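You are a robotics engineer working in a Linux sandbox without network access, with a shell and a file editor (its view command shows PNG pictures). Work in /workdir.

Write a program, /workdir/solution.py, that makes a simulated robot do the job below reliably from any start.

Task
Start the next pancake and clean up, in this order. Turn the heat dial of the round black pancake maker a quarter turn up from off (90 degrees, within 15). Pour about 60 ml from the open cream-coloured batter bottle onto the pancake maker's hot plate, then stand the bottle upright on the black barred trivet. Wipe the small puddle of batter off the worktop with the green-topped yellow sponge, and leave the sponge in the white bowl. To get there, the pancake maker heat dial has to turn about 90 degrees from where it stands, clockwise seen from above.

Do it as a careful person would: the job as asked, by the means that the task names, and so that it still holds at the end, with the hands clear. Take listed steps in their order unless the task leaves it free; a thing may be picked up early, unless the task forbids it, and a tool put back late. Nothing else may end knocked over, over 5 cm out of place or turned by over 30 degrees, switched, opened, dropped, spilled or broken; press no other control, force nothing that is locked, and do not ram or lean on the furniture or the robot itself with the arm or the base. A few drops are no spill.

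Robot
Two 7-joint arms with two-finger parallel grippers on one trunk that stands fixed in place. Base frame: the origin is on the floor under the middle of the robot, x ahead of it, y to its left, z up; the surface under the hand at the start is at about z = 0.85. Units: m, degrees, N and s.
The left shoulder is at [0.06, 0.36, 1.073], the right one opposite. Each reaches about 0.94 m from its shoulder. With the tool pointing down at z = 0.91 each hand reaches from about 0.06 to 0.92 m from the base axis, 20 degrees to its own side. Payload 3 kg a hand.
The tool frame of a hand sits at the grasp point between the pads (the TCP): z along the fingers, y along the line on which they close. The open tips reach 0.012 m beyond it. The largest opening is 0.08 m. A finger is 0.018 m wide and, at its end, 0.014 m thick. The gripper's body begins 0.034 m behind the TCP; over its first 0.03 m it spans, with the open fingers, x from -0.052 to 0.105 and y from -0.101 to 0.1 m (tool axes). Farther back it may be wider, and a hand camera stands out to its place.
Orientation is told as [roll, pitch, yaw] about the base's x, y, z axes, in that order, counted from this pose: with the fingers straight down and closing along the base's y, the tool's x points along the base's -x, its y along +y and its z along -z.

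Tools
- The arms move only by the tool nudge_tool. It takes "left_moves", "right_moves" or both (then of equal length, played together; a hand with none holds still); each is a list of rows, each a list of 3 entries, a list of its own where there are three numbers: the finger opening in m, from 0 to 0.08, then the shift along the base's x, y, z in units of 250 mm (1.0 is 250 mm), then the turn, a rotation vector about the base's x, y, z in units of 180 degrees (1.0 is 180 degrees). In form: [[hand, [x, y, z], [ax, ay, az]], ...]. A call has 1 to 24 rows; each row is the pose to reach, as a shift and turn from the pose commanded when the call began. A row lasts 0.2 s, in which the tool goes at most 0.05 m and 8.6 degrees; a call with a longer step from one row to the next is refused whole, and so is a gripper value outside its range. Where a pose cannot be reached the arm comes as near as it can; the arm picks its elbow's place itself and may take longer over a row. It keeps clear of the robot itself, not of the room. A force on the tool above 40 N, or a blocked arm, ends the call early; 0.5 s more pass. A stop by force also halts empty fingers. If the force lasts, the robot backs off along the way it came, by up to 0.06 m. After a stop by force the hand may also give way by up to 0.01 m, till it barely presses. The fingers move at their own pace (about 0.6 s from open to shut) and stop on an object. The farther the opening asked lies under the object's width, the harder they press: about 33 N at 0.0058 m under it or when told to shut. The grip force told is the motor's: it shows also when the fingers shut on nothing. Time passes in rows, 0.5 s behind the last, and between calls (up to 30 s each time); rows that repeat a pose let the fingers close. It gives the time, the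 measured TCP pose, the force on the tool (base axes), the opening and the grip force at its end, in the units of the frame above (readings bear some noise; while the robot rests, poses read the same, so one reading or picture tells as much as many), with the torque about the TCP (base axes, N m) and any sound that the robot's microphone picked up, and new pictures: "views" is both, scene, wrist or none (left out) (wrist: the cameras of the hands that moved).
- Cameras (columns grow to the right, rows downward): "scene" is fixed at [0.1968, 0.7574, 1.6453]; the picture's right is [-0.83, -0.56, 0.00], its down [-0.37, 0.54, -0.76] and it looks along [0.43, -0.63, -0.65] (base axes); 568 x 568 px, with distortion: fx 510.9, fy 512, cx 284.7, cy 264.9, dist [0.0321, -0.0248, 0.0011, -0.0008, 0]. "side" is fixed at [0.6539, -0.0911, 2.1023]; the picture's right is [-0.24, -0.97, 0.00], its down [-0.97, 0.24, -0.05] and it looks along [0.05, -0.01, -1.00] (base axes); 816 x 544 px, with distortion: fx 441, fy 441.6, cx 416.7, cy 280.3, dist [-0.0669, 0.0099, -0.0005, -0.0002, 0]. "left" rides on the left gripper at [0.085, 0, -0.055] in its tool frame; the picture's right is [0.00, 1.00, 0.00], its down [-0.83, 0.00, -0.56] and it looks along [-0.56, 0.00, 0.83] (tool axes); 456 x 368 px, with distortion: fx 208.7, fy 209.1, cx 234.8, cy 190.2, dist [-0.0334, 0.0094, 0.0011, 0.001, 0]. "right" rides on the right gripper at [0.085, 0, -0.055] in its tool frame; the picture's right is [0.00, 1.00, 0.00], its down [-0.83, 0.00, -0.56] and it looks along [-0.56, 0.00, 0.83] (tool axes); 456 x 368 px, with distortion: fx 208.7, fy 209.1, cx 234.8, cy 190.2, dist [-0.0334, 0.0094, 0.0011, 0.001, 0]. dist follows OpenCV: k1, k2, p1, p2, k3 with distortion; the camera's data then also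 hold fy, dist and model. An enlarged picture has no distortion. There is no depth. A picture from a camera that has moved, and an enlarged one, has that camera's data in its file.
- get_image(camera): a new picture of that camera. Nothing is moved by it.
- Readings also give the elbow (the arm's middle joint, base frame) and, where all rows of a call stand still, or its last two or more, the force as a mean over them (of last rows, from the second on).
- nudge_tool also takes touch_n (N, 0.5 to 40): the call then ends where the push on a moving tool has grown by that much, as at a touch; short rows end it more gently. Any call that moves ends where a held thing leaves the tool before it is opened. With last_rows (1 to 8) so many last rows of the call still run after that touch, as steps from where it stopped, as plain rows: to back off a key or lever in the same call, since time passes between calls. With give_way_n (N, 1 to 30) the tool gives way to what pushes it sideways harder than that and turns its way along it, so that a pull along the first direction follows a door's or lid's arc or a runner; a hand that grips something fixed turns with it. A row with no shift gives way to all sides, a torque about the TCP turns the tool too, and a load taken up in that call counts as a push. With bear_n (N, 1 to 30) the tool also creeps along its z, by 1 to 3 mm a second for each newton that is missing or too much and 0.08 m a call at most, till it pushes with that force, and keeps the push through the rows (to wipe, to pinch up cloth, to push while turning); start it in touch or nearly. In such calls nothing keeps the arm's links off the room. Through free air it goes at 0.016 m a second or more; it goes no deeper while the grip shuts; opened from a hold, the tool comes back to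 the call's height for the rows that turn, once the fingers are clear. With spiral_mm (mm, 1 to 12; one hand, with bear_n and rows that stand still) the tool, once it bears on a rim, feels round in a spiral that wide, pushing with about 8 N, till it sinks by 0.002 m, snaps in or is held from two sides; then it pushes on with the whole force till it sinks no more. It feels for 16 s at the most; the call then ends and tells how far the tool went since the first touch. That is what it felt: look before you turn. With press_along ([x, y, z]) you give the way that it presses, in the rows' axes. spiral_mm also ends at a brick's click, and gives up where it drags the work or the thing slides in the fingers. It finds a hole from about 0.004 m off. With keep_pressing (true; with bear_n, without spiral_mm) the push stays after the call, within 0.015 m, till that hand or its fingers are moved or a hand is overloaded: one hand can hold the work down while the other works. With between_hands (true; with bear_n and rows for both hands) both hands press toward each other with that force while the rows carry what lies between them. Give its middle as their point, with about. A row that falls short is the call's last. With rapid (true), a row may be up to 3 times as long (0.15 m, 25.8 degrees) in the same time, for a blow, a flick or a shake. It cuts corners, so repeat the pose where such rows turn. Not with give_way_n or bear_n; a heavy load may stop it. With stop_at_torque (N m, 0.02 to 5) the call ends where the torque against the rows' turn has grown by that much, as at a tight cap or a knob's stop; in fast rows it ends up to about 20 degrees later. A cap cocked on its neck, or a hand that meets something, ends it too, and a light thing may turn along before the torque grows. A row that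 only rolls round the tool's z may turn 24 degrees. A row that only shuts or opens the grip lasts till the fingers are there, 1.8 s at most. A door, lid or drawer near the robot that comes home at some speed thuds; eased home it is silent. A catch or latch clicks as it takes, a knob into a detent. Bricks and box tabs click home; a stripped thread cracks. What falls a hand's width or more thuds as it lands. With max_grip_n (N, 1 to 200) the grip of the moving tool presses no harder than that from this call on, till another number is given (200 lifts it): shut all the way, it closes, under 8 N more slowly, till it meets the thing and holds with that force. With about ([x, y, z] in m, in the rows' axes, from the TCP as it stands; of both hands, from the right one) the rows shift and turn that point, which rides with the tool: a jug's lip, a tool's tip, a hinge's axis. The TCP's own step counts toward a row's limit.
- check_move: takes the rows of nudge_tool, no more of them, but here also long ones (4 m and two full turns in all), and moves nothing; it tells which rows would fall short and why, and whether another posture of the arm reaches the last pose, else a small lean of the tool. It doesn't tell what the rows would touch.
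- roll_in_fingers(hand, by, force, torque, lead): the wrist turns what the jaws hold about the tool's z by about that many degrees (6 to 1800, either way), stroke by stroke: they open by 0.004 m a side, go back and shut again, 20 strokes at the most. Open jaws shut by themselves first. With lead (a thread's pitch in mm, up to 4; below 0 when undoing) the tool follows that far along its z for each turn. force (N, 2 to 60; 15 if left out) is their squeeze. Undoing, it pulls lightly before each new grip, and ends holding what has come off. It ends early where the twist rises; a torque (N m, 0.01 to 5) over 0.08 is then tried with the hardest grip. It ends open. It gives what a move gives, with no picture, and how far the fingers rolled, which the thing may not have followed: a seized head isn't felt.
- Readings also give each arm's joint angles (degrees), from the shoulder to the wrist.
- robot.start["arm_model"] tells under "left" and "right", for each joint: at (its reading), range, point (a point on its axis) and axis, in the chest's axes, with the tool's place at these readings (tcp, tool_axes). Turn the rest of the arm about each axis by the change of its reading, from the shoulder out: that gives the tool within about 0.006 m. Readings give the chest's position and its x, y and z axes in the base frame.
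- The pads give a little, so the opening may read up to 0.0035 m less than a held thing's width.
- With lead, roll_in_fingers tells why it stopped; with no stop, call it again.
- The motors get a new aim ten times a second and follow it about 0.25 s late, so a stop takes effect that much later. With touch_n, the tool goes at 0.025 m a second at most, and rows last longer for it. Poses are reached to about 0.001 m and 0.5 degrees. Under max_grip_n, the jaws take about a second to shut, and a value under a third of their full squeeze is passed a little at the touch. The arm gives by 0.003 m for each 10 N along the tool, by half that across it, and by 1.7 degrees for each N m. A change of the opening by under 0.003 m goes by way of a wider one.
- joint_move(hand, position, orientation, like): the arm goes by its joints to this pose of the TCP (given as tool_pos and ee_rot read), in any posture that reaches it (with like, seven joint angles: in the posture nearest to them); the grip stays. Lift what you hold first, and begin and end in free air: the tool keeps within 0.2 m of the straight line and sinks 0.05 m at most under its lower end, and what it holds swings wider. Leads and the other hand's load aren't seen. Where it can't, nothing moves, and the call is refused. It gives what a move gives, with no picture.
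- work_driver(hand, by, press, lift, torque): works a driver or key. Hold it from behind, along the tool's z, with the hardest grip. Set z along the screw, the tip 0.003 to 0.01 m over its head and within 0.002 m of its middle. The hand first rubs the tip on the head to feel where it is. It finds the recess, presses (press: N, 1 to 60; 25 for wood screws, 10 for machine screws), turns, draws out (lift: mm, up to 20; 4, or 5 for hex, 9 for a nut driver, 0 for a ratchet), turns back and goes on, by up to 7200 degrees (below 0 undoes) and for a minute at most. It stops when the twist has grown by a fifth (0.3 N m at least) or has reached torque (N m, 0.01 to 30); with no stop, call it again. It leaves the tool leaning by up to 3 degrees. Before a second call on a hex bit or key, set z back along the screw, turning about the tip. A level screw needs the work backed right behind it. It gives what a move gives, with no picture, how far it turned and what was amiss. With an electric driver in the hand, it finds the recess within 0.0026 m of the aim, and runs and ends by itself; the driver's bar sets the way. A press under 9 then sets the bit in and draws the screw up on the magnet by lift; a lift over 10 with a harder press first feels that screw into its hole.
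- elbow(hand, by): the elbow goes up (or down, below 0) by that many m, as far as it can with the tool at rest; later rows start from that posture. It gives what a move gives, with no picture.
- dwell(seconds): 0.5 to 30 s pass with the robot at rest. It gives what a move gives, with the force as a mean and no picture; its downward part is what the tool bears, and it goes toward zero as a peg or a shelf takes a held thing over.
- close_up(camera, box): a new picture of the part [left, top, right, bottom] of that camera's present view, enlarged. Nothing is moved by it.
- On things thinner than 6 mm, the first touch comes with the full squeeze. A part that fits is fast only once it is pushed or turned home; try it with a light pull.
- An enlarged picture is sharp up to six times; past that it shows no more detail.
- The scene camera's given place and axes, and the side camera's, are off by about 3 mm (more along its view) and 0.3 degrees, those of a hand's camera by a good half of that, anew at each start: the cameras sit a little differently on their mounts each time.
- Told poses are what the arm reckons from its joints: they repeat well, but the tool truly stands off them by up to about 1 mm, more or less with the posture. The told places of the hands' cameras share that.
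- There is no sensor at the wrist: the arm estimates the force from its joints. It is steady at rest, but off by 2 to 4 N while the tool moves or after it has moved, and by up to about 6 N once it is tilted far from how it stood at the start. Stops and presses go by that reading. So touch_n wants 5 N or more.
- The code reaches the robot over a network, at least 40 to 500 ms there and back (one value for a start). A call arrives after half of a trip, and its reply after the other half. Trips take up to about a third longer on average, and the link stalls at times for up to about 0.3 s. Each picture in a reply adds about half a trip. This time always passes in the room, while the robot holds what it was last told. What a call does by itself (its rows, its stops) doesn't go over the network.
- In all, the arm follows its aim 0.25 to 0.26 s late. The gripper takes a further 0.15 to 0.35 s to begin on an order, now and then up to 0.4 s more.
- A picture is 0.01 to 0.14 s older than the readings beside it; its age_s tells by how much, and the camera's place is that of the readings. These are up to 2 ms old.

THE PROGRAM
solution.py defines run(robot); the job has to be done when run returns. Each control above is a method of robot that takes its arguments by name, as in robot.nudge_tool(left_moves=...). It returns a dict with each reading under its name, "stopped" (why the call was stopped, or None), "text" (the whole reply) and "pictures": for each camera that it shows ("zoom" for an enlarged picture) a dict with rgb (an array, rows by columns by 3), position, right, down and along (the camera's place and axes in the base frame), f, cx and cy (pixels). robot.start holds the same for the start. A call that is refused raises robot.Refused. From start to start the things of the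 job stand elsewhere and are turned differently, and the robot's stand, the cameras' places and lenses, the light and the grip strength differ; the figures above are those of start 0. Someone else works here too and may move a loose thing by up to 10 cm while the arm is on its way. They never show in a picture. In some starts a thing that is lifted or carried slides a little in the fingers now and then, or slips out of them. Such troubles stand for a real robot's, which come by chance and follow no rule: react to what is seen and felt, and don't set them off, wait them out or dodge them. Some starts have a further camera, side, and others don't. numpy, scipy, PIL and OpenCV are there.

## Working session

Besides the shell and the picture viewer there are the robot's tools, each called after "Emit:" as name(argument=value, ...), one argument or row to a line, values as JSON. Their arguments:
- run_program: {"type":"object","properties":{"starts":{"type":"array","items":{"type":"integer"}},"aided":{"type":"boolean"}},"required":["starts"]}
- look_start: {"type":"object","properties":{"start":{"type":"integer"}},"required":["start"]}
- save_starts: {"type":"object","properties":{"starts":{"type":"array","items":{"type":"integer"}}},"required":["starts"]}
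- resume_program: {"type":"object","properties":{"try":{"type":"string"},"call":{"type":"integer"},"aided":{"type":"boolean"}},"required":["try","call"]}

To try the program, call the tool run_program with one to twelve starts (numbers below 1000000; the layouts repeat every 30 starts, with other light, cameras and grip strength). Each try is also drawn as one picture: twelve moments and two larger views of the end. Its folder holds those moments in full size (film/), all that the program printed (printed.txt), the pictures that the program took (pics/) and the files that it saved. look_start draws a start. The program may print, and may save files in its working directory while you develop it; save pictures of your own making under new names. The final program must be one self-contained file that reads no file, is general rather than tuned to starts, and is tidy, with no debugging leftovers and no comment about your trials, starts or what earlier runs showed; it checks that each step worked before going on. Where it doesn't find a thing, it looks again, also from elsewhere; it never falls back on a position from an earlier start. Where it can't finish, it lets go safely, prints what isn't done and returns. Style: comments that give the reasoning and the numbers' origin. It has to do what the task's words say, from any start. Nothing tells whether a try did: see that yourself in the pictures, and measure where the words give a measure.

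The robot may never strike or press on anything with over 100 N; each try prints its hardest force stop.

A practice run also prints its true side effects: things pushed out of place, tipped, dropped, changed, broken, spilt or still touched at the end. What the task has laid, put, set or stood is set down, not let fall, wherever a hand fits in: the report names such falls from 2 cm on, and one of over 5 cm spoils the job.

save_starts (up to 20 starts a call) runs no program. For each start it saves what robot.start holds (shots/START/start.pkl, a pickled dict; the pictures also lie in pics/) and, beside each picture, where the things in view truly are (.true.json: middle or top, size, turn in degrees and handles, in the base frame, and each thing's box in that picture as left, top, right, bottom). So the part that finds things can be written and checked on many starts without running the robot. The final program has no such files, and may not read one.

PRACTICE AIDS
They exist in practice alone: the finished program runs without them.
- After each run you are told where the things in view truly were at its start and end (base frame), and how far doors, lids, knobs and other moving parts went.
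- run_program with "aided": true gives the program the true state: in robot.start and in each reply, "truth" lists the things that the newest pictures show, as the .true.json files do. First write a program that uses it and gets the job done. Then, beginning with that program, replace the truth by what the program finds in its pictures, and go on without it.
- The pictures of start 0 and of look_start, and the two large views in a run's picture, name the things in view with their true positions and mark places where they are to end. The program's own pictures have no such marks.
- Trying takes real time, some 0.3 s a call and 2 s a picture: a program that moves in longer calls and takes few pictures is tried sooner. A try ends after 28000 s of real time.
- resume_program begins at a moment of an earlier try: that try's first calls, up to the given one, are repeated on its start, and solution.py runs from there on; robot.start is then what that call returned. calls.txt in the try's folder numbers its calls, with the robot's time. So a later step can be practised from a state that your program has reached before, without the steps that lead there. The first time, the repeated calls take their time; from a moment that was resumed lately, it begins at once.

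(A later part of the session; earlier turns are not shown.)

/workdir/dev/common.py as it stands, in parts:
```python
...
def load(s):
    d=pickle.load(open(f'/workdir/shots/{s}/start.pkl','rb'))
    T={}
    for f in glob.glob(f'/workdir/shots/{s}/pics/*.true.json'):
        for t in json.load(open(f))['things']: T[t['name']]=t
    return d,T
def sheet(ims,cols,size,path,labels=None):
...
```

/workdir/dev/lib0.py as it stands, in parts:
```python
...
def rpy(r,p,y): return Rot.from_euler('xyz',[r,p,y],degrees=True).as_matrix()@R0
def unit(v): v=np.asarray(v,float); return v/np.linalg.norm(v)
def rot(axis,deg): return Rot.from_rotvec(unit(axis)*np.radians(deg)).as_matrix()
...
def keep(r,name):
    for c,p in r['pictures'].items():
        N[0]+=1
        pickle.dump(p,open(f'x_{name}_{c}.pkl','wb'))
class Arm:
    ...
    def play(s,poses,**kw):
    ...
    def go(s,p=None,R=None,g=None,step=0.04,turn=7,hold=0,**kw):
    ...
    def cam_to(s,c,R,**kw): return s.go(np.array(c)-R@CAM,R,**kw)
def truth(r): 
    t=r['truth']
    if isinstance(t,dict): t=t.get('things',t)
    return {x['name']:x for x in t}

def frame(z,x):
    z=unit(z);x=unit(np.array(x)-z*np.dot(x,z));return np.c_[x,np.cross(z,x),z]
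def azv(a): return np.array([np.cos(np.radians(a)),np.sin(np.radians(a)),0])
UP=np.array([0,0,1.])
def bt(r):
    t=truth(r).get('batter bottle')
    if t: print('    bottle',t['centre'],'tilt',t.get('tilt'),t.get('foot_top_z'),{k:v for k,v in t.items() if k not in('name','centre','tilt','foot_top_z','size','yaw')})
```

Emit:
run_program(
  starts=[0,4],
  aided=true,
)

```text
start 0: the program ran to its end; ended at 104 s after 19 calls; force stops 0; side effects: sponge was laid on the spill, not wiped over it; picture: runs/005_start0/film.png
truly, at the start (base frame, m): pancake maker heat dial middle [0.506, 0.342, 0.894], turned to 0.0 degrees (shut 0.0, open 180.0); batter bottle middle [0.541, 0.017, 0.956], turned -113.0 degrees; pancake maker middle [0.659, 0.295, 0.883], turned 163.0 degrees; trivet middle [0.447, -0.428, 0.859], turned 113.0 degrees; sponge middle [0.447, -0.233, 0.866]; cereal bowl middle [0.909, -0.358, 0.884], turned 102.0 degrees; pancake middle [0.756, -0.1, 0.86]; dinner plate middle [0.755, -0.1, 0.861], turned 180.0 degrees
truly, at the end (base frame, m): pancake maker heat dial middle [0.506, 0.342, 0.894], turned to 0.0 degrees (shut 0.0, open 180.0); batter bottle middle [0.541, 0.017, 0.956], turned -113.0 degrees; pancake maker middle [0.659, 0.295, 0.883], turned 163.0 degrees; trivet middle [0.447, -0.428, 0.859], turned 113.0 degrees; sponge middle [0.447, -0.233, 0.866]; cereal bowl middle [0.909, -0.358, 0.884], turned 102.0 degrees; pancake middle [0.756, -0.1, 0.86]; dinner plate middle [0.755, -0.1, 0.861], turned 180.0 degrees
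truly, parts that move: pancake maker heat dial turns from 0 (shut) to 180 (open) degrees: 0 at the start, 0 to 0 on the way, 0 at the end
8.5 right at [ 0.4974 -0.0478  1.0893] err 153.4mm 0.6deg open 0.0801 gf 0.1 F [-1.6 -0.1  2.6] M [-0.18  0.13  0.06] q [114.3, -98.5, -90.3, 140.2, -163.5, 20.1, -112.8]
    bottle [0.541, 0.017, 0.956] tilt 0 [0.85, 1.062] {}
t=21.2 right at [ 0.4977 -0.0469  1.0894] err 1.0mm 0.0deg open 0.0 gf 25.1 F [-0.3  0.3  2.4] M [-0.13  0.07  0.14] q [114.5, -98.4, -90.2, 140.1, -163.6, 20.2, -112.8]
    bottle [0.541, 0.017, 0.956] tilt 0 [0.85, 1.062] {}
t=23.5 right at [ 0.4976 -0.0472  1.1043] err 0.6mm 0.0deg open 0.0 gf 25.2 F [ 0.1 -0.2  1.5] M [-0.07  0.04  0.05] q [114.7, -94.7, -87.9, 139.9, -163.1, 19.9, -108.9]
    bottle [0.541, 0.017, 0.956] tilt 0 [0.85, 1.062] {}
t=45.7 right at [ 0.4976 -0.0472  1.1044] err 0.6mm 0.0deg open 0.0 gf 25.1 F [ 0.  -0.4  1.6] M [-0.13  0.03  0.09] q [114.7, -94.7, -87.9, 139.9, -163.1, 19.9, -108.9]
    bottle [0.541, 0.017, 0.956] tilt 0 [0.85, 1.062] {}
t=67.9 right at [ 0.4976 -0.0473  1.1044] err 0.5mm 0.0deg open 0.0 gf 25.4 F [-0.2 -0.3  2.2] M [-0.17  0.07  0.1 ] q [114.7, -94.7, -87.9, 139.9, -163.1, 19.9, -108.9]
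    bottle [0.541, 0.017, 0.956] tilt 0 [0.85, 1.062] {}
t=90.1 right at [ 0.4976 -0.0472  1.1044] err 0.6mm 0.0deg open 0.0 gf 24.9 F [-0.2 -0.4  2.5] M [-0.18  0.09  0.13] q [114.7, -94.7, -87.9, 139.9, -163.1, 19.9, -108.9]
    bottle [0.541, 0.017, 0.956] tilt 0 [0.85, 1.062] {}
t=92.5 right at [ 0.4975 -0.0471  1.1342] err 0.7mm 0.0deg open 0.0 gf 25.2 F [-0.7 -1.6  1.4] M [-0.06 -0.04  0.17] q [115.0, -91.2, -84.1, 139.5, -158.6, 19.9, -108.2]
    bottle [0.541, 0.017, 0.956] tilt 0 [0.85, 1.062] {}
t=95.3 right at [ 0.4976 -0.0473  1.1343] err 0.5mm 0.3deg open 0.0 gf 25.4 F [-2.3 -0.4  2.4] M [-0.15  0.13  0.  ] q [114.9, -90.5, -83.8, 139.4, -164.1, 19.9, -117.2]
    bottle [0.541, 0.017, 0.956] tilt 0 [0.85, 1.062] {}
t=98.0 right at [ 0.4976 -0.0474  1.1342] err 0.5mm 0.3deg open 0.0 gf 24.7 F [-2.2 -1.   1.4] M [-0.05  0.03  0.08] q [114.9, -90.9, -83.9, 139.4, -163.8, 19.9, -133.2]
    bottle [0.541, 0.017, 0.956] tilt 0 [0.85, 1.062] {}
t=100.8 right at [ 0.4975 -0.0473  1.1342] err 0.5mm 0.1deg open 0.0 gf 24.7 F [-1.8 -0.7  2.4] M [-0.1   0.08  0.08] q [114.9, -90.5, -83.9, 139.4, -163.2, 19.8, -148.3]
    bottle [0.541, 0.017, 0.956] tilt 0 [0.85, 1.062] {}
t=103.6 right at [ 0.4974 -0.0474  1.1341] err 0.4mm 0.3deg open 0.0 gf 25.7 F [-0.9  0.2  2.6] M [-0.19  0.14  0.12] q [114.9, -90.5, -83.9, 139.3, -164.1, 19.6, -162.3]
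    bottle [0.541, 0.017, 0.956] tilt 0 [0.85, 1.062] {}

start 4: the program ran to its end; ended at 104 s after 19 calls; force stops 0; side effects: sponge was laid on the spill, not wiped over it; picture: runs/005_start4/film.png
truly, at the start (base frame, m): pancake maker heat dial middle [0.556, 0.342, 0.894], turned to 0.0 degrees (shut 0.0, open 180.0); batter bottle middle [0.486, -0.002, 0.956], turned 2.0 degrees; pancake maker middle [0.709, 0.295, 0.883], turned 163.0 degrees; trivet middle [0.5, -0.361, 0.859], turned 82.0 degrees; sponge middle [0.64, -0.2, 0.866]; cereal bowl middle [0.882, -0.414, 0.884], turned -82.0 degrees
truly, at the end (base frame, m): pancake maker heat dial middle [0.556, 0.342, 0.894], turned to 0.0 degrees (shut 0.0, open 180.0); batter bottle middle [0.486, -0.002, 0.956], turned 2.0 degrees; pancake maker middle [0.709, 0.295, 0.883], turned 163.0 degrees; trivet middle [0.5, -0.361, 0.859], turned 82.0 degrees; sponge middle [0.64, -0.2, 0.866]; cereal bowl middle [0.882, -0.414, 0.884], turned -82.0 degrees
truly, parts that move: pancake maker heat dial turns from 0 (shut) to 180 (open) degrees: 0 at the start, 0 to 0 on the way, 0 at the end
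t [ 0.4435 -0.0663  1.0829] err 147.1mm 0.5deg open 0.0799 gf 0.0 F [-4.7  1.2 -2.6] M [ 0.07  0.   -0.48] q [105.9, -98.8, -92.3, 151.0, -163.9, 23.0, -112.8]
    bottle [0.486, -0.002, 0.956] tilt 0 [0.85, 1.062] {}
t=21.2 right at [ 0.4435 -0.0664  1.0829] err 0.1mm 0.0deg open 0.0 gf 19.0 F [-4.7  1.6 -2.4] M [ 0.17  0.05 -0.53] q [105.8, -98.8, -92.2, 151.1, -163.9, 23.0, -112.9]
    bottle [0.486, -0.002, 0.956] tilt 0 [0.85, 1.062] {}
t=23.5 right at [ 0.4433 -0.0665  1.0974] err 0.6mm 0.1deg open 0.0 gf 19.7 F [-5.   0.3 -1.2] M [ 0.04  0.13 -0.59] q [106.2, -95.4, -89.0, 150.9, -162.9, 22.7, -109.1]
    bottle [0.486, -0.002, 0.956] tilt 0 [0.85, 1.062] {}
t=45.9 right at [ 0.4434 -0.0665  1.0974] err 0.5mm 0.1deg open 0.0 gf 19.6 F [-5.7  0.2 -0.9] M [ 0.05  0.03 -0.47] q [106.2, -95.4, -89.0, 150.9, -162.9, 22.7, -109.2]
    bottle [0.486, -0.002, 0.956] tilt 0 [0.85, 1.062] {}
t=68.0 right at [ 0.4434 -0.0665  1.0974] err 0.5mm 0.1deg open 0.0 gf 19.4 F [-4.7  0.1 -0.5] M [-0.04 -0.11 -0.57] q [106.2, -95.4, -89.0, 150.9, -162.9, 22.7, -109.2]
    bottle [0.486, -0.002, 0.956] tilt 0 [0.85, 1.062] {}
t=90.2 right at [ 0.4434 -0.0665  1.0974] err 0.5mm 0.1deg open 0.0 gf 19.7 F [-4.6  0.2  0.1] M [ 0.07  0.06 -0.48] q [106.2, -95.4, -89.0, 150.9, -162.9, 22.7, -109.2]
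    bottle [0.486, -0.002, 0.956] tilt 0 [0.85, 1.062] {}
t=92.6 right at [ 0.443  -0.0665  1.1275] err 0.7mm 0.1deg open 0.0 gf 19.5 F [-4.  -1.  -3.7] M [ 0.39 -0.09 -0.43] q [106.6, -92.4, -84.0, 150.5, -157.6, 22.9, -108.6]
    bottle [0.486, -0.002, 0.956] tilt 0 [0.85, 1.062] {}
t=95.4 right at [ 0.4438 -0.067   1.1274] err 0.9mm 0.1deg open 0.0 gf 19.5 F [-4.8  0.3 -2.3] M [ 0.29  0.07 -0.52] q [106.6, -92.0, -84.0, 150.3, -163.8, 22.4, -117.8]
    bottle [0.486, -0.002, 0.956] tilt 0 [0.85, 1.062] {}
t=98.1 right at [ 0.4436 -0.0669  1.1274] err 0.8mm 0.2deg open 0.0 gf 19.9 F [-4.3  1.8 -2.1] M [ 0.17 -0.15 -0.6 ] q [106.6, -92.2, -84.0, 150.4, -163.5, 22.6, -133.3]
    bottle [0.486, -0.002, 0.956] tilt 0 [0.85, 1.062] {}
t=100.8 right at [ 0.4436 -0.067   1.1273] err 0.9mm 0.2deg open 0.0 gf 19.6 F [-3.2  0.2 -1.3] M [ 0.1   0.12 -0.3 ] q [106.6, -92.3, -84.1, 150.4, -163.6, 22.6, -148.5]
    bottle [0.486, -0.002, 0.956] tilt 0 [0.85, 1.062] {}
t=103.6 right at [ 0.4436 -0.0669  1.1276] err 0.7mm 0.1deg open 0.0 gf 19.5 F [-4.4 -1.  -4.2] M [ 0.34 -0.03 -0.36] q [106.6, -92.3, -84.1, 150.4, -163.7, 22.6, -163.2]
    bottle [0.486, -0.002, 0.956] tilt 0 [0.85, 1.062] {}
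```

```bash
cd /workdir && head -12 runs/005_start0/printed.txt | cut -c1-330; cd dev && cat > kin.py <<'E'
import numpy as np
from scipy.spatial.transform import Rotation as Rot
class Kin:
    def __init__(s,start,side):
        m=start['arm_model'][side];C=np.array(start['chest axes']).T;o=np.array(start['chest position'])
        s.at=np.radians(m['at']);s.lim=np.radians(m['range']);s.pt=np.array(m['point'])@C.T+o
        a=np.array(m['axis'])@C.T;s.ax=a/np.linalg.norm(a,axis=1)[:,None]
        s.tcp=C@m['tcp']+o;s.R=C@np.array(m['tool_axes']).T
    def fk(s,q):
        n=len(q);R=np.tile(np.eye(3),(n,1,1));t=np.zeros((n,3));P=[];A=[]
        for j in range(7):
            p=R@s.pt[j]+t;P.append(p);A.append(R@s.ax[j])
            R=R@Rot.from_rotvec(np.outer(q[:,j]-s.at[j],s.ax[j])).as_matrix()
            t=p-R@s.pt[j]
        return R@s.tcp+t,R@s.R,np.stack(P,1),np.stack(A,1)
    def ik(s,p,R,q,it=40,pull=0.0):
        q=q.copy();mid=s.lim.mean(1);half=np.ptp(s.lim,axis=1)/2
        for i in range(it):
            tp,tR,P,A=s.fk(q)
            e=np.c_[p-tp,0.3*Rot.from_matrix(R@tR.transpose(0,2,1)).as_rotvec()]
            J=np.concatenate([np.cross(A,tp[:,None]-P),0.3*A],2).transpose(0,2,1)
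            Ji=J.transpose(0,2,1)@np.linalg.inv(J@J.transpose(0,2,1)+1e-4*np.eye(6))
            dq=(Ji@e[...,None])[...,0]
            if pull and i<it-5:
                g=-pull*((q-mid)/half)**7
                dq+=g-(Ji@J@g[...,None])[...,0]
            dq/=np.maximum(1,np.abs(dq).max(1,keepdims=True)/0.4)
            q=np.clip(q+dq,s.lim[:,0],s.lim[:,1])
        return q,np.linalg.norm(e,axis=1)
    def margin(s,q): return np.degrees(np.minimum(q-s.lim[:,0],s.lim[:,1]-q).min(1))
    def best(s,p,R,n=40,zmin=0.94):
        rng=np.random.default_rng(0)
        q=rng.uniform(s.lim[:,0],s.lim[:,1],(n,7));q[:,:4]=np.radians([0,10,0,100])+rng.normal(0,0.5,(n,4))
        q,e=s.ik(p,R,q,60,0.3)
        P=s.fk(q)[2]
        m=np.where((e<1e-3)&(P[:,5,2]>zmin)&(P[:,3,2]>1.1),s.margin(q),-1);i=m.argmax()
        return m[i],np.degrees(q[i]),P[i]
E
cat > k1.py <<'E'
from common import *;from kin import *;from lib0 import *
np.set_printoptions(precision=2,suppress=True,linewidth=150)
d,T=load(0)
for side in('right','left'):
  k=Kin(d,side)
  for b in [(0.541,0.017),(0.353,-0.119),(0.367,0.068)]:
    for az in ((-20,0,20,40,60,80,100) if side=='right' else (-100,-80,-60,-40,-20,0,20,40)):
        z=azv(az);out=[]
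        for sg in(1,-1):
            m,q,P=k.best(np.r_[b,0.945]-z*0.026,frame(z,UP*sg));out.append(f"{m:.0f} {q.round()} w{P[5]}" if m>0 else '-')
        print(side,b,az,out[0])
E
python3 k1.py
```

```text
t=2.3 left at [0.5    0.5003 1.25  ] err 0.3mm 0.2deg open 0.0801 gf 0.0 F [0.2 0.8 0.9] M [-0.11 -0.03 -0.07] q [-4.3, -17.6, -11.2, 110.9, -3.2, 86.4, -14.9]
t=6.4 right at [ 0.4997 -0.15    1.1995] err 0.6mm 0.4deg open 0.0801 gf 0.0 F [ 1.  -1.9  0.3] M [0.24 0.07 0.  ] q [18.5, -13.7, 6.3, 114.7, 1.5, 78.7, -86.0]
t=10.3 right at [ 0.4999 -0.0997  1.1996] err 0.5mm 0.2deg open 0.0801 gf 0.0 F [-1.  -2.5  0.4] M [ 0.26 -0.16  0.03] q [29.2, -9.3, 1.2, 110.2, 0.3, 79.1, -189.8]
t=16.1 right at [ 0.4951 -0.0491  1.0966] err 1.7mm 0.9deg open 0.0801 gf 0.0 F [-1.3 -0.2  2.2] M [-0.06  0.16  0.03] q [114.0, -98.7, -89.5, 141.0, -163.5, 20.9, -112.8]
   EXTRA ['right hand out of reach, approached as far as the arm can: row 1 (row 1: joint 2, 5 at its end (1 is at the shoulder); short by 0.039 m and 1.0 degrees)']
t=17.1 right at [ 0.4952 -0.0493  1.0967] err 151.7mm 1.0deg open 0.0801 gf 0.2 F [-1.2  0.3  2. ] M [-0.07  0.13  0.02] q [113.9, -98.6, -89.5, 141.0, -163.4, 20.9, -112.8]
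   EXTRA ['right hand out of reach, approached as far as the arm can: row 2 (row 2: joint 2, 5 at its end (1 is at the shoulder); short by 0.011 m and 1.0 degrees)']
t=18.5 right at [ 0.4974 -0.0478  1.0893] err 153.4mm 0.6deg open 0.0801 gf 0.1 F [-1.6 -0.1  2.6] M [-0.18  0.13  0.06] q [114.3, -98.5, -90.3, 140.2, -163.5, 20.1, -112.8]
    bottle [0.541, 0.017, 0.956] tilt 0 [0.85, 1.062] {}
t=21.2 right at [ 0.4977 -0.0469  1.0894] err 1.0mm 0.0deg open 0.0 gf 25.1 F [-0.3  0.3  2.4] M [-0.13  0.07  0.14] q [114.5, -98.4, -90.2, 140.1, -163.6, 20.2, -112.8]
    bottle [0.541, 0.017, 0.956] tilt 0 [0.85, 1.062] {}
t=23.5 right at [ 0.4976 -0.0472  1.1043] err 0.6mm 0.0deg open 0.0 gf 25.2 F [ 0.1 -0.2  1.5] M [-0.07  0.04  0.05] q [114.7, -94.7, -87.9, 139.9, -163.1, 19.9, -108.9]
right (0.541, 0.017) -20 52 [ 71.  29. -13. 122. -96.  80. -29.] w[0.31 0.06 1.02]
right (0.541, 0.017) 0 43 [ -58.  -56.  109.  130. -103.   35.   -4.] w[0.31 0.01 1.03]
right (0.541, 0.017) 20 18 [  98.   25.  -49.  140. -146.   61.    3.] w[ 0.32 -0.06  1.03]
right (0.541, 0.017) 40 4 [-49.  71.  73. 140. 160.  53. -59.] w[ 0.41 -0.19  0.99]
right (0.541, 0.017) 60 29 [ 131.  -64. -106.  133.  135.   33.  -30.] w[ 0.46 -0.21  1.02]
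right (0.541, 0.017) 80 43 [-29.  34.  52. 131. 106.  56.  15.] w[ 0.48 -0.21  1.03]
right (0.541, 0.017) 100 55 [ -3.  31.  21. 119.  89.  78.  31.] w[ 0.54 -0.22  1.02]
right (0.353, -0.119) -20 17 [  7.  20.  69. 157. -90. 109. -15.] w[ 0.13 -0.06  1.03]
right (0.353, -0.119) 0 5 [ -9. -50.  94. 169. -86.  40.  -7.] w[ 0.12 -0.13  1.03]
right (0.353, -0.119) 20 2 [  -6.  -71.  101.  172. -122.   26.   37.] w[ 0.12 -0.15  1.01]
right (0.353, -0.119) 40 -
right (0.353, -0.119) 60 3 [  84.  -72. -101.  171.  121.   24.  -36.] w[ 0.28 -0.35  1.02]
right (0.353, -0.119) 80 5 [ 87. -54. -94. 169.  83.  37.   9.] w[ 0.3  -0.35  1.03]
right (0.353, -0.119) 100 18 [ 62.  15. -60. 156.  87. 105.  15.] w[ 0.37 -0.35  1.03]
right (0.367, 0.068) -20 50 [ 49.  32.  34. 124. -90. 109. -28.] w[0.13 0.11 1.02]
right (0.367, 0.068) 0 35 [  79.   18.   -0.  139. -100.   86.  -22.] w[0.13 0.03 1.03]
right (0.367, 0.068) 20 29 [ -25.  -59.  102.  145. -109.   32.    8.] w[ 0.14 -0.    1.03]
right (0.367, 0.068) 40 20 [ -28.  -50.  104.  153. -144.   50.   31.] w[ 0.16 -0.05  1.02]
right (0.367, 0.068) 60 11 [-45.  65.  75. 154. 153.  53. -53.] w[ 0.31 -0.17  1.  ]
right (0.367, 0.068) 80 27 [ 133.  -64. -102.  147.  126.   32.  -27.] w[ 0.37 -0.17  1.02]
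right (0.367, 0.068) 100 30 [ 133.  -67. -101.  144.   80.   26.   15.] w[ 0.39 -0.17  1.03]
left (0.541, 0.017) -100 53 [  3.  29.  10. 121.  89.  85.  30.] w[0.54 0.25 1.02]
left (0.541, 0.017) -80 41 [-31.  31.  49. 133. 104.  61.  17.] w[0.48 0.24 1.03]
left (0.541, 0.017) -60 34 [ 126.  -63. -105.  136.  130.   33.  -26.] w[0.46 0.24 1.02]
left (0.541, 0.017) -40 7 [-54.  67.  74. 143. 157.  52. -54.] w[0.41 0.22 1.  ]
left (0.541, 0.017) -20 15 [ 104.   26.  -57.  144. -149.   61.    8.] w[0.32 0.08 1.03]
left (0.541, 0.017) 0 39 [ -58.  -53.  108.  135. -109.   37.    1.] w[0.31 0.02 1.03]
left (0.541, 0.017) 20 47 [ 72.  26. -15. 127. -98.  79. -26.] w[ 0.31 -0.03  1.02]
left (0.541, 0.017) 40 62 [ 39.  36.  23. 112. -91. 105. -33.] w[ 0.33 -0.1   1.02]
left (0.353, -0.119) -100 34 [-17.  29.  56. 140. 107.  60.  13.] w[0.37 0.11 1.03]
left (0.353, -0.119) -80 28 [-27.  37.  69. 146. 136.  53. -12.] w[0.33 0.11 1.03]
left (0.353, -0.119) -60 6 [-36.  72.  74. 149. 158.  56. -61.] w[0.3  0.12 0.99]
left (0.353, -0.119) -40 25 [ -31.  -49.  106.  145. -139.   46.   25.] w[0.15 0.   1.02]
left (0.353, -0.119) -20 35 [ -28.  -58.  104.  139. -101.   32.   -2.] w[ 0.13 -0.04  1.03]
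left (0.353, -0.119) 0 43 [ 80.  23.   3. 131. -98.  87. -26.] w[ 0.12 -0.08  1.02]
left (0.353, -0.119) 20 60 [ 55.  37.  32. 114. -90. 112. -31.] w[ 0.12 -0.16  1.02]
left (0.353, -0.119) 40 56 [ 79.  43.   5.  95. -67. 113. -36.] w[ 0.14 -0.23  1.02]
left (0.367, 0.068) -100 21 [ 11.  10.  -1. 153.  90.  90.  17.] w[0.38 0.3  1.03]
left (0.367, 0.068) -80 12 [102. -62. -97. 162.  96.  29.  -2.] w[0.33 0.3  1.03]
left (0.367, 0.068) -60 8 [ 101.  -65. -102.  166.  133.   37.  -41.] w[0.3  0.3  1.01]
left (0.367, 0.068) -40 3 [ -16.  -69.  108.  171. -145.   51.   59.] w[0.14 0.16 0.99]
left (0.367, 0.068) -20 9 [ -15.  -59.   98.  165. -121.   36.   25.] w[0.14 0.11 1.02]
left (0.367, 0.068) 0 14 [-22. -30. 100. 160. -94.  60. -10.] w[0.13 0.08 1.03]
left (0.367, 0.068) 20 26 [ 25.  20.  52. 148. -90. 107. -18.] w[0.14 0.01 1.03]
left (0.367, 0.068) 40 42 [ 13.  47.  66. 132. -86. 135. -15.] w[ 0.17 -0.06  1.03]
```

```bash
cd /workdir && cat > dev/e3.py <<'E'
def run(robot):
    T=truth(robot.start)
    L=Arm(robot,'left');Rr=Arm(robot,'right')
    b=np.array(T['batter bottle']['centre']);c=np.r_[b[:2],0.85+0.095]
    az=-25
    z=azv(az)
    R=frame(z,UP)
    L.go([0.5,0.5,1.25])
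    A=Rr
    A.go([0.5,-0.15,1.2],rpy(0,0,110))
    A.go(c-z*0.08+UP*0.2,R,0.08)
    r=A.go(c-z*0.08);
    r=A.go(c-z*0.026,step=0.01,views='wrist');keep(r,'b1');bt(r)
    r=A.go(g=0,hold=4,views='both');keep(r,'b2');bt(r)
    r=A.go(A.p+UP*0.015,step=0.005,hold=3,views='both');keep(r,'b3');bt(r)
    for i in range(2):
        robot.dwell(seconds=25)
        r=A.go(hold=1,views='scene');bt(r)
    r=A.go(A.p+UP*0.03,step=0.01,hold=3,views='scene');bt(r)
    for a in range(20,61,20):
        r=A.go(R=rot(z,-a)@R,turn=3,hold=3,views='both');bt(r);keep(r,f't{a}')
E
cat dev/lib0.py dev/e3.py > solution.py
```

```text
(no output)
```

Emit:
run_program(
  starts=[0,4],
  aided=true,
)

```text
start 0: the program ran to its end; ended at 86 s after 15 calls; force stops 0; side effects: batter tipped; batter is still touched; sponge was laid on the spill, not wiped over it; picture: runs/006_start0/film.png
truly, at the start (base frame, m): pancake maker heat dial middle [0.506, 0.342, 0.894], turned to 0.0 degrees (shut 0.0, open 180.0); batter bottle middle [0.541, 0.017, 0.956], turned -113.0 degrees; pancake maker middle [0.659, 0.295, 0.883], turned 163.0 degrees; trivet middle [0.447, -0.428, 0.859], turned 113.0 degrees; sponge middle [0.447, -0.233, 0.866]; cereal bowl middle [0.909, -0.358, 0.884], turned 102.0 degrees; pancake middle [0.756, -0.1, 0.86]; dinner plate middle [0.755, -0.1, 0.861], turned 180.0 degrees
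truly, at the end (base frame, m): pancake maker heat dial middle [0.506, 0.342, 0.894], turned to 0.0 degrees (shut 0.0, open 180.0); batter bottle middle [0.546, 0.027, 0.995], turned -111.0 degrees; pancake maker middle [0.659, 0.295, 0.883], turned 163.0 degrees; trivet middle [0.447, -0.428, 0.859], turned 113.0 degrees; sponge middle [0.447, -0.233, 0.866]; cereal bowl middle [0.909, -0.358, 0.884], turned 102.0 degrees; pancake middle [0.756, -0.1, 0.86]; dinner plate middle [0.755, -0.1, 0.861], turned 180.0 degrees; pancake maker plug middle [0.365, 0.0, 0.632], turned -90.0 degrees; pancake maker cord middle [0.356, 0.142, 0.656]; bottle cap middle [0.93, 0.08, 0.859], turned -180.0 degrees
truly, parts that move: pancake maker heat dial turns from 0 (shut) to 180 (open) degrees: 0 at the start, 0 to 0 on the way, 0 at the end
10.9, -3.2, 86.4, -14.9]
t=6.4 right at [ 0.4997 -0.15    1.1995] err 0.6mm 0.4deg open 0.0801 gf 0.0 F [ 1.  -1.9  0.3] M [0.24 0.07 0.  ] q [18.5, -13.7, 6.3, 114.7, 1.5, 78.7, -86.0]
t=10.1 right at [0.4683 0.0507 1.1453] err 0.4mm 0.1deg open 0.0801 gf 0.1 F [-1.5 -0.4  2. ] M [-0.03  0.11  0.55] q [31.1, 9.5, 37.0, 120.8, -92.7, 95.6, -51.5]
t=12.2 right at [0.4684 0.0513 0.9453] err 0.6mm 0.1deg open 0.0801 gf 0.0 F [-0.1 -0.2  3.4] M [0.02 0.32 0.51] q [36.4, 34.7, 32.7, 118.9, -100.1, 104.9, -32.1]
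t=14.2 right at [0.5173 0.0283 0.9448] err 0.4mm 0.1deg open 0.0801 gf 0.0 F [-0.9  0.2  2.8] M [0.04 0.33 0.48] q [33.0, 33.9, 29.5, 118.8, -104.2, 99.9, -33.0]
    bottle [0.541, 0.017, 0.956] tilt 0 [0.85, 1.062] {}
t=16.5 right at [0.517  0.028  0.9448] err 0.5mm 0.0deg open 0.0751 gf 32.8 F [-1.1  0.2  2.4] M [0.06 0.32 0.43] q [33.0, 33.9, 29.6, 118.8, -104.1, 100.0, -32.9]
    bottle [0.541, 0.017, 0.956] tilt 0 [0.85, 1.062] {}
t=19.0 right at [0.5173 0.0287 0.96  ] err 0.7mm 0.2deg open 0.0751 gf 33.6 F [-1.6  0.2 -2.1] M [0.02 0.33 0.5 ] q [32.7, 31.9, 29.9, 119.3, -103.5, 99.3, -34.5]
    bottle [0.541, 0.018, 0.971] tilt 0 [0.865, 1.078] {}
t=46.4 right at [0.5173 0.0287 0.96  ] err 0.7mm 0.2deg open 0.075 gf 33.0 F [-1.6  0.2 -2.2] M [-0.03  0.28  0.52] q [32.7, 31.9, 29.9, 119.3, -103.5, 99.3, -34.5]
    bottle [0.542, 0.018, 0.971] tilt 0 [0.865, 1.078] {}
t=73.6 right at [0.5173 0.0288 0.96  ] err 0.8mm 0.2deg open 0.075 gf 33.2 F [-1.7  0.1 -1.8] M [-0.01  0.33  0.52] q [32.7, 31.9, 29.9, 119.3, -103.5, 99.3, -34.5]
    bottle [0.542, 0.018, 0.971] tilt 0 [0.865, 1.078] {}
t=76.0 right at [0.5171 0.0279 0.9894] err 0.7mm 0.1deg open 0.075 gf 32.6 F [-2.   0.5 -3.2] M [0.06 0.25 0.47] q [32.0, 27.8, 30.6, 120.5, -102.3, 97.9, -36.8]
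    bottle [0.541, 0.017, 1.001] tilt 0 [0.894, 1.107] {}
t=79.0 right at [0.5171 0.0277 0.9898] err 0.5mm 0.2deg open 0.075 gf 32.2 F [-0.4  0.8 -2.1] M [0.19 0.26 0.31] q [33.0, 27.6, 29.5, 120.4, -102.0, 97.7, -56.4]
    bottle [0.543, 0.021, 1.0] tilt 20 [0.886, 1.115] {}
t=82.1 right at [0.517  0.0279 0.9895] err 0.7mm 0.2deg open 0.075 gf 33.2 F [-0.4  1.  -1.8] M [0.18 0.37 0.42] q [34.1, 27.5, 28.4, 120.3, -101.6, 97.4, -76.3]
    bottle [0.544, 0.024, 0.998] tilt 40 [0.889, 1.107] {}
t=85.1 right at [0.5169 0.0286 0.99  ] err 0.8mm 0.2deg open 0.075 gf 32.9 F [-1.1  0.  -1.3] M [0.22 0.34 0.49] q [33.3, 27.5, 29.2, 120.3, -101.9, 97.6, -96.4]
    bottle [0.546, 0.027, 0.995] tilt 60 [0.905, 1.086] {}

start 4: the program ran to its end; ended at 86 s after 15 calls; force stops 0; side effects: batter tipped; batter is still touched; sponge was laid on the spill, not wiped over it; picture: runs/006_start4/film.png
truly, at the start (base frame, m): pancake maker heat dial middle [0.556, 0.342, 0.894], turned to 0.0 degrees (shut 0.0, open 180.0); batter bottle middle [0.486, -0.002, 0.956], turned 2.0 degrees; pancake maker middle [0.709, 0.295, 0.883], turned 163.0 degrees; trivet middle [0.5, -0.361, 0.859], turned 82.0 degrees; sponge middle [0.64, -0.2, 0.866]; cereal bowl middle [0.882, -0.414, 0.884], turned -82.0 degrees
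truly, at the end (base frame, m): pancake maker heat dial middle [0.556, 0.342, 0.894], turned to 0.0 degrees (shut 0.0, open 180.0); batter bottle middle [0.491, 0.007, 0.995], turned -11.0 degrees; pancake maker middle [0.709, 0.295, 0.883], turned 163.0 degrees; trivet middle [0.5, -0.361, 0.859], turned 82.0 degrees; sponge middle [0.64, -0.2, 0.866]; cereal bowl middle [0.882, -0.414, 0.884], turned -82.0 degrees; pancake maker cord middle [0.406, 0.142, 0.656]; pancake middle [0.806, -0.1, 0.86]; dinner plate middle [0.805, -0.1, 0.861], turned -180.0 degrees
truly, parts that move: pancake maker heat dial turns from 0 (shut) to 180 (open) degrees: 0 at the start, 0 to 0 on the way, 0 at the end
, 86.5, -14.1]
t=6.3 right at [ 0.5    -0.15    1.1993] err 0.7mm 0.4deg open 0.0799 gf 0.1 F [-0.5 -2.5  1.4] M [ 0.15 -0.01 -0.1 ] q [20.6, -13.6, 4.5, 114.6, 0.7, 78.8, -85.4]
t=10.3 right at [0.4138 0.0317 1.1453] err 0.4mm 0.3deg open 0.0799 gf 0.1 F [-6.9  0.  -1.3] M [-0.12 -0.23 -0.1 ] q [29.5, 2.5, 42.8, 128.3, -86.8, 96.5, -49.7]
t=12.3 right at [0.413  0.0317 0.9455] err 0.7mm 0.3deg open 0.0799 gf 0.1 F [-6.7 -1.4  0.3] M [0.15 0.31 0.2 ] q [37.0, 31.4, 36.7, 126.0, -94.7, 108.3, -27.8]
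t=14.3 right at [0.4621 0.009  0.945 ] err 0.3mm 0.1deg open 0.0799 gf 0.0 F [-8.2 -0.8  0.5] M [0.08 0.27 0.27] q [31.8, 30.4, 34.9, 126.9, -99.9, 103.9, -28.9]
    bottle [0.486, -0.002, 0.956] tilt 0 [0.85, 1.062] {}
t=16.5 right at [0.462  0.0094 0.945 ] err 0.6mm 0.0deg open 0.0752 gf 25.0 F [-8.2 -0.7 -0.4] M [0.19 0.13 0.15] q [31.8, 30.4, 34.9, 126.9, -99.9, 104.0, -28.9]
    bottle [0.486, -0.002, 0.956] tilt 0 [0.85, 1.062] {}
t=19.0 right at [0.4626 0.0091 0.9602] err 0.3mm 0.0deg open 0.0752 gf 24.1 F [-8.1  0.3 -5.7] M [0.06 0.06 0.13] q [31.3, 28.0, 35.5, 127.5, -99.2, 102.9, -30.3]
    bottle [0.486, -0.002, 0.971] tilt 0 [0.865, 1.077] {}
t=46.4 right at [0.4626 0.0091 0.9602] err 0.3mm 0.1deg open 0.0752 gf 25.7 F [-9.4  0.2 -4.4] M [0.11 0.16 0.24] q [31.3, 28.0, 35.5, 127.5, -99.2, 102.9, -30.3]
    bottle [0.486, -0.002, 0.971] tilt 0 [0.865, 1.077] {}
t=73.5 right at [0.4626 0.0091 0.9602] err 0.3mm 0.1deg open 0.0752 gf 24.5 F [-8.1 -0.3 -4. ] M [0.25 0.11 0.19] q [31.3, 28.0, 35.5, 127.5, -99.2, 102.9, -30.3]
    bottle [0.486, -0.002, 0.971] tilt 0 [0.865, 1.077] {}
t=75.9 right at [0.4629 0.0087 0.9896] err 0.7mm 0.1deg open 0.0752 gf 24.7 F [-7.   0.1 -3.8] M [0.16 0.11 0.2 ] q [30.3, 23.3, 36.4, 128.6, -97.8, 101.1, -33.0]
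    bottle [0.487, -0.003, 1.001] tilt 0 [0.894, 1.107] {}
t=78.9 right at [0.4628 0.0091 0.9901] err 0.4mm 0.1deg open 0.0752 gf 25.1 F [-7.5  0.  -4.6] M [0.44 0.18 0.08] q [31.2, 23.2, 35.6, 128.6, -97.7, 101.0, -53.0]
    bottle [0.488, 0.001, 1.001] tilt 20 [0.882, 1.12] {}
t=82.0 right at [0.4629 0.0086 0.9893] err 0.9mm 0.2deg open 0.0752 gf 24.9 F [-7.6 -1.4 -5.3] M [ 0.21 -0.04  0.3 ] q [31.9, 23.1, 34.8, 128.5, -97.4, 100.8, -72.8]
    bottle [0.49, 0.003, 0.998] tilt 40 [0.881, 1.116] {}
t=85.2 right at [0.4624 0.0096 0.9898] err 0.6mm 0.3deg open 0.0752 gf 25.1 F [-6.8  0.5 -5.2] M [0.26 0.09 0.02] q [32.7, 23.0, 34.0, 128.4, -97.3, 100.6, -92.8]
    bottle [0.491, 0.007, 0.995] tilt 60 [0.894, 1.097] {}
```

```bash
cd /workdir && cat >> dev/lib0.py <<'E'
CAM_AXES=np.array([[0,1,0],[-0.827,0,-0.562],[-0.562,0,0.827]]).T
def look(c,t,down):
    al=unit(np.array(t)-np.array(c));d=unit(np.array(down)-al*np.dot(down,al))
    return Rot.from_matrix(np.c_[np.cross(d,al),d,al]@CAM_AXES.T).as_matrix()
E
cat > dev/e4.py <<'E'
def run(robot):
    T=truth(robot.start)
    L=Arm(robot,'left');Rr=Arm(robot,'right')
    d=T['pancake maker heat dial'];ax=unit(d['axis']);pv=np.array(d['pivot'])
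    R=frame(ax,azv(253))
    L.go(pv-ax*0.08,R,0.03)
    r=L.go(pv-ax*0.0195,step=0.01,touch_n=6)
    r=L.go(g=0,hold=3,max_grip_n=15)
    r=L.go(R=rot(ax,90)@R,turn=6)
    L.go(g=0.03,hold=2,max_grip_n=200)
    r=L.go(pv-ax*0.12)
    pc=np.array(T['pancake maker']['centre'])+azv(-17)*0.023;pc[2]=0.916
    cam=pc+[-0.05,0.2,0.3]
    r=L.cam_to(cam,look(cam,pc,azv(-75)),g=0.08,views='wrist');keep(r,'p00')
    b=np.array(T['batter bottle']['centre']);c=np.r_[b[:2],0.85+0.095]
    az=-25
    z=azv(az)
    R=frame(z,UP)
    A=Rr
    A.go([0.5,-0.15,1.2],rpy(0,0,110))
    A.go(c-z*0.08+UP*0.2,R,0.08)
    r=A.go(c-z*0.08);
    r=A.go(c-z*0.023,step=0.01,views='wrist');bt(r)
    r=A.go(g=0,hold=4)
    r=A.go(A.p+UP*0.1,step=0.01)
    az=0;z=azv(az);R=frame(z,UP);dd=azv(az+90)
    def pose(th):
        Rt=rot(z,-th);off=Rt@(z*0.023+UP*0.117+dd*0.02)
        p=pc-dd*0.02-off;p[2]=1.04
        return p,Rt@R
    A.go(*pose(0),step=0.02)
    A.play([(*pose(a),0) for a in np.arange(3,67,3)])
    for a in range(68,92,1):
        r=A.go(*pose(a),turn=1,hold=6,views='wrist');bt(r);keep(r,f't{a}')
        r=robot.get_image(camera='left');keep(r,f't{a}')
    A.play([(*pose(a),0) for a in np.arange(88,-1,-4)])
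    A.go(A.p-dd*0.2,step=0.02)
    for i in range(4):
        r=robot.get_image(camera='left');keep(r,f'e{i}');print(robot.dwell(seconds=10)['right_mean force'])
E
cat dev/lib0.py dev/e4.py > solution.py
```

```text
(no output)
```

Emit:
run_program(
  starts=[0],
  aided=true,
)

```text
start 0: the program ran to its end; ended at 170 s after 73 calls; force stops 0; side effects: batter is still touched; sponge was laid on the spill, not wiped over it; picture: runs/007_start0/film.png
truly, at the start (base frame, m): pancake maker heat dial middle [0.506, 0.342, 0.894], turned to 0.0 degrees (shut 0.0, open 180.0); batter bottle middle [0.541, 0.017, 0.956], turned -113.0 degrees; pancake maker middle [0.659, 0.295, 0.883], turned 163.0 degrees; trivet middle [0.447, -0.428, 0.859], turned 113.0 degrees; sponge middle [0.447, -0.233, 0.866]; cereal bowl middle [0.909, -0.358, 0.884], turned 102.0 degrees; pancake middle [0.756, -0.1, 0.86]; dinner plate middle [0.755, -0.1, 0.861], turned 180.0 degrees
truly, at the end (base frame, m): pancake maker heat dial middle [0.506, 0.342, 0.894], turned to 90.2 degrees (shut 0.0, open 180.0); batter bottle middle [0.681, 0.048, 1.051], turned -87.0 degrees; pancake maker middle [0.659, 0.295, 0.883], turned 163.0 degrees; trivet middle [0.447, -0.428, 0.859], turned 113.0 degrees; sponge middle [0.447, -0.233, 0.866]; cereal bowl middle [0.909, -0.358, 0.884], turned 102.0 degrees; pancake middle [0.756, -0.1, 0.86]; dinner plate middle [0.755, -0.1, 0.861], turned 180.0 degrees; bottle cap middle [0.93, 0.08, 0.859], turned -180.0 degrees
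truly, parts that move: pancake maker heat dial turns from 0 (shut) to 180 (open) degrees: 0 at the start, 0 to 90.2 on the way, 90.2 at the end
 [0.981, 1.101] {}
t=89.6 right at [0.6579 0.1497 1.0398] err 0.2mm 0.2deg open 0.0768 gf 33.0 F [-0.9 -0.1 -1.6] M [0.04 0.39 0.39] q [35.5, 35.7, 16.8, 95.7, -124.8, 65.4, -127.8]
    bottle [0.681, 0.162, 1.041] tilt 82 [0.983, 1.098] {}
t=92.5 right at [0.6582 0.1497 1.0391] err 0.9mm 0.2deg open 0.0768 gf 32.9 F [-0.6 -0.1 -1.9] M [0.04 0.33 0.43] q [35.6, 35.7, 16.6, 95.6, -124.7, 65.3, -128.7]
    bottle [0.681, 0.162, 1.04] tilt 83 [0.984, 1.095] {}
t=95.5 right at [0.6583 0.1497 1.0395] err 0.6mm 0.2deg open 0.0768 gf 33.1 F [-1.4 -0.1 -1.9] M [0.03 0.36 0.42] q [35.8, 35.8, 16.4, 95.6, -124.9, 65.5, -129.4]
    bottle [0.681, 0.162, 1.04] tilt 84 [0.986, 1.094] {}
t=98.5 right at [0.6583 0.1498 1.0393] err 0.8mm 0.2deg open 0.0768 gf 32.3 F [-1.7 -0.5 -2.4] M [0.02 0.32 0.49] q [35.9, 35.7, 16.4, 95.6, -124.7, 65.3, -130.3]
    bottle [0.681, 0.162, 1.039] tilt 85 [0.987, 1.092] {}
t=101.2 right at [0.6581 0.1502 1.0395] err 0.5mm 0.1deg open 0.0768 gf 32.4 F [-2.  -0.5 -2.2] M [0.04 0.34 0.51] q [36.0, 35.7, 16.2, 95.6, -124.6, 65.3, -131.4]
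    bottle [0.681, 0.163, 1.04] tilt 86 [0.989, 1.09] {}
t=104.0 right at [0.6581 0.1502 1.0396] err 0.5mm 0.1deg open 0.0768 gf 32.3 F [-1.9 -0.1 -2.2] M [0.03 0.35 0.49] q [36.1, 35.7, 16.1, 95.5, -124.6, 65.2, -132.4]
    bottle [0.681, 0.163, 1.039] tilt 87 [0.991, 1.088] {}
t=106.8 right at [0.6577 0.1509 1.0402] err 0.4mm 0.2deg open 0.0768 gf 32.8 F [-1.9 -1.2 -2.6] M [-0.01  0.3   0.58] q [36.3, 35.7, 16.0, 95.5, -124.5, 65.2, -133.7]
    bottle [0.681, 0.163, 1.039] tilt 88 [0.993, 1.086] {}
t=109.8 right at [0.6577 0.1511 1.0395] err 0.6mm 0.2deg open 0.0768 gf 33.3 F [-1.8 -1.1 -2.4] M [0.   0.27 0.58] q [36.4, 35.8, 15.8, 95.4, -124.4, 65.1, -134.7]
    bottle [0.681, 0.164, 1.039] tilt 89 [0.994, 1.083] {}
t=112.6 right at [0.6577 0.1511 1.0396] err 0.5mm 0.3deg open 0.0768 gf 33.4 F [-1.3 -1.  -2.6] M [-0.06  0.27  0.54] q [36.5, 35.7, 15.7, 95.4, -124.3, 65.0, -135.8]
    bottle [0.681, 0.164, 1.039] tilt 91 [0.994, 1.083] {}
t=115.6 right at [0.6574 0.1517 1.0398] err 0.6mm 0.2deg open 0.0768 gf 32.9 F [-1.9 -0.8 -2.2] M [-0.04  0.26  0.51] q [36.7, 35.8, 15.6, 95.3, -124.4, 65.2, -136.4]
    bottle [0.681, 0.164, 1.039] tilt 91 [0.993, 1.085] {}
t=124.5 right at [0.6576 0.0476 1.0397] err 0.8mm 0.1deg open 0.0768 gf 32.7 F [-0.7  1.  -1. ] M [-0.03  0.36  0.22] q [20.4, 25.5, 24.6, 112.9, -132.5, 65.2, -38.6]
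[-0.78, 0.64, -1.39]
[-0.9, 0.49, -0.97]
[-1.19, 0.25, -0.58]
[-1.42, 0.53, -0.66]
```

```bash
cd /workdir/dev; python3 -c "
from common import *
n=['p00_left']+[f't{a}_left' for a in (72,76,78,79,80,81,82,83,84,85,86,88,91)]+['e0_left','e3_left']
sheet([P(7,k)['rgb'] for k in n],4,(456,368),'../view/a.png',n)
"
```

```text
(no output)
```

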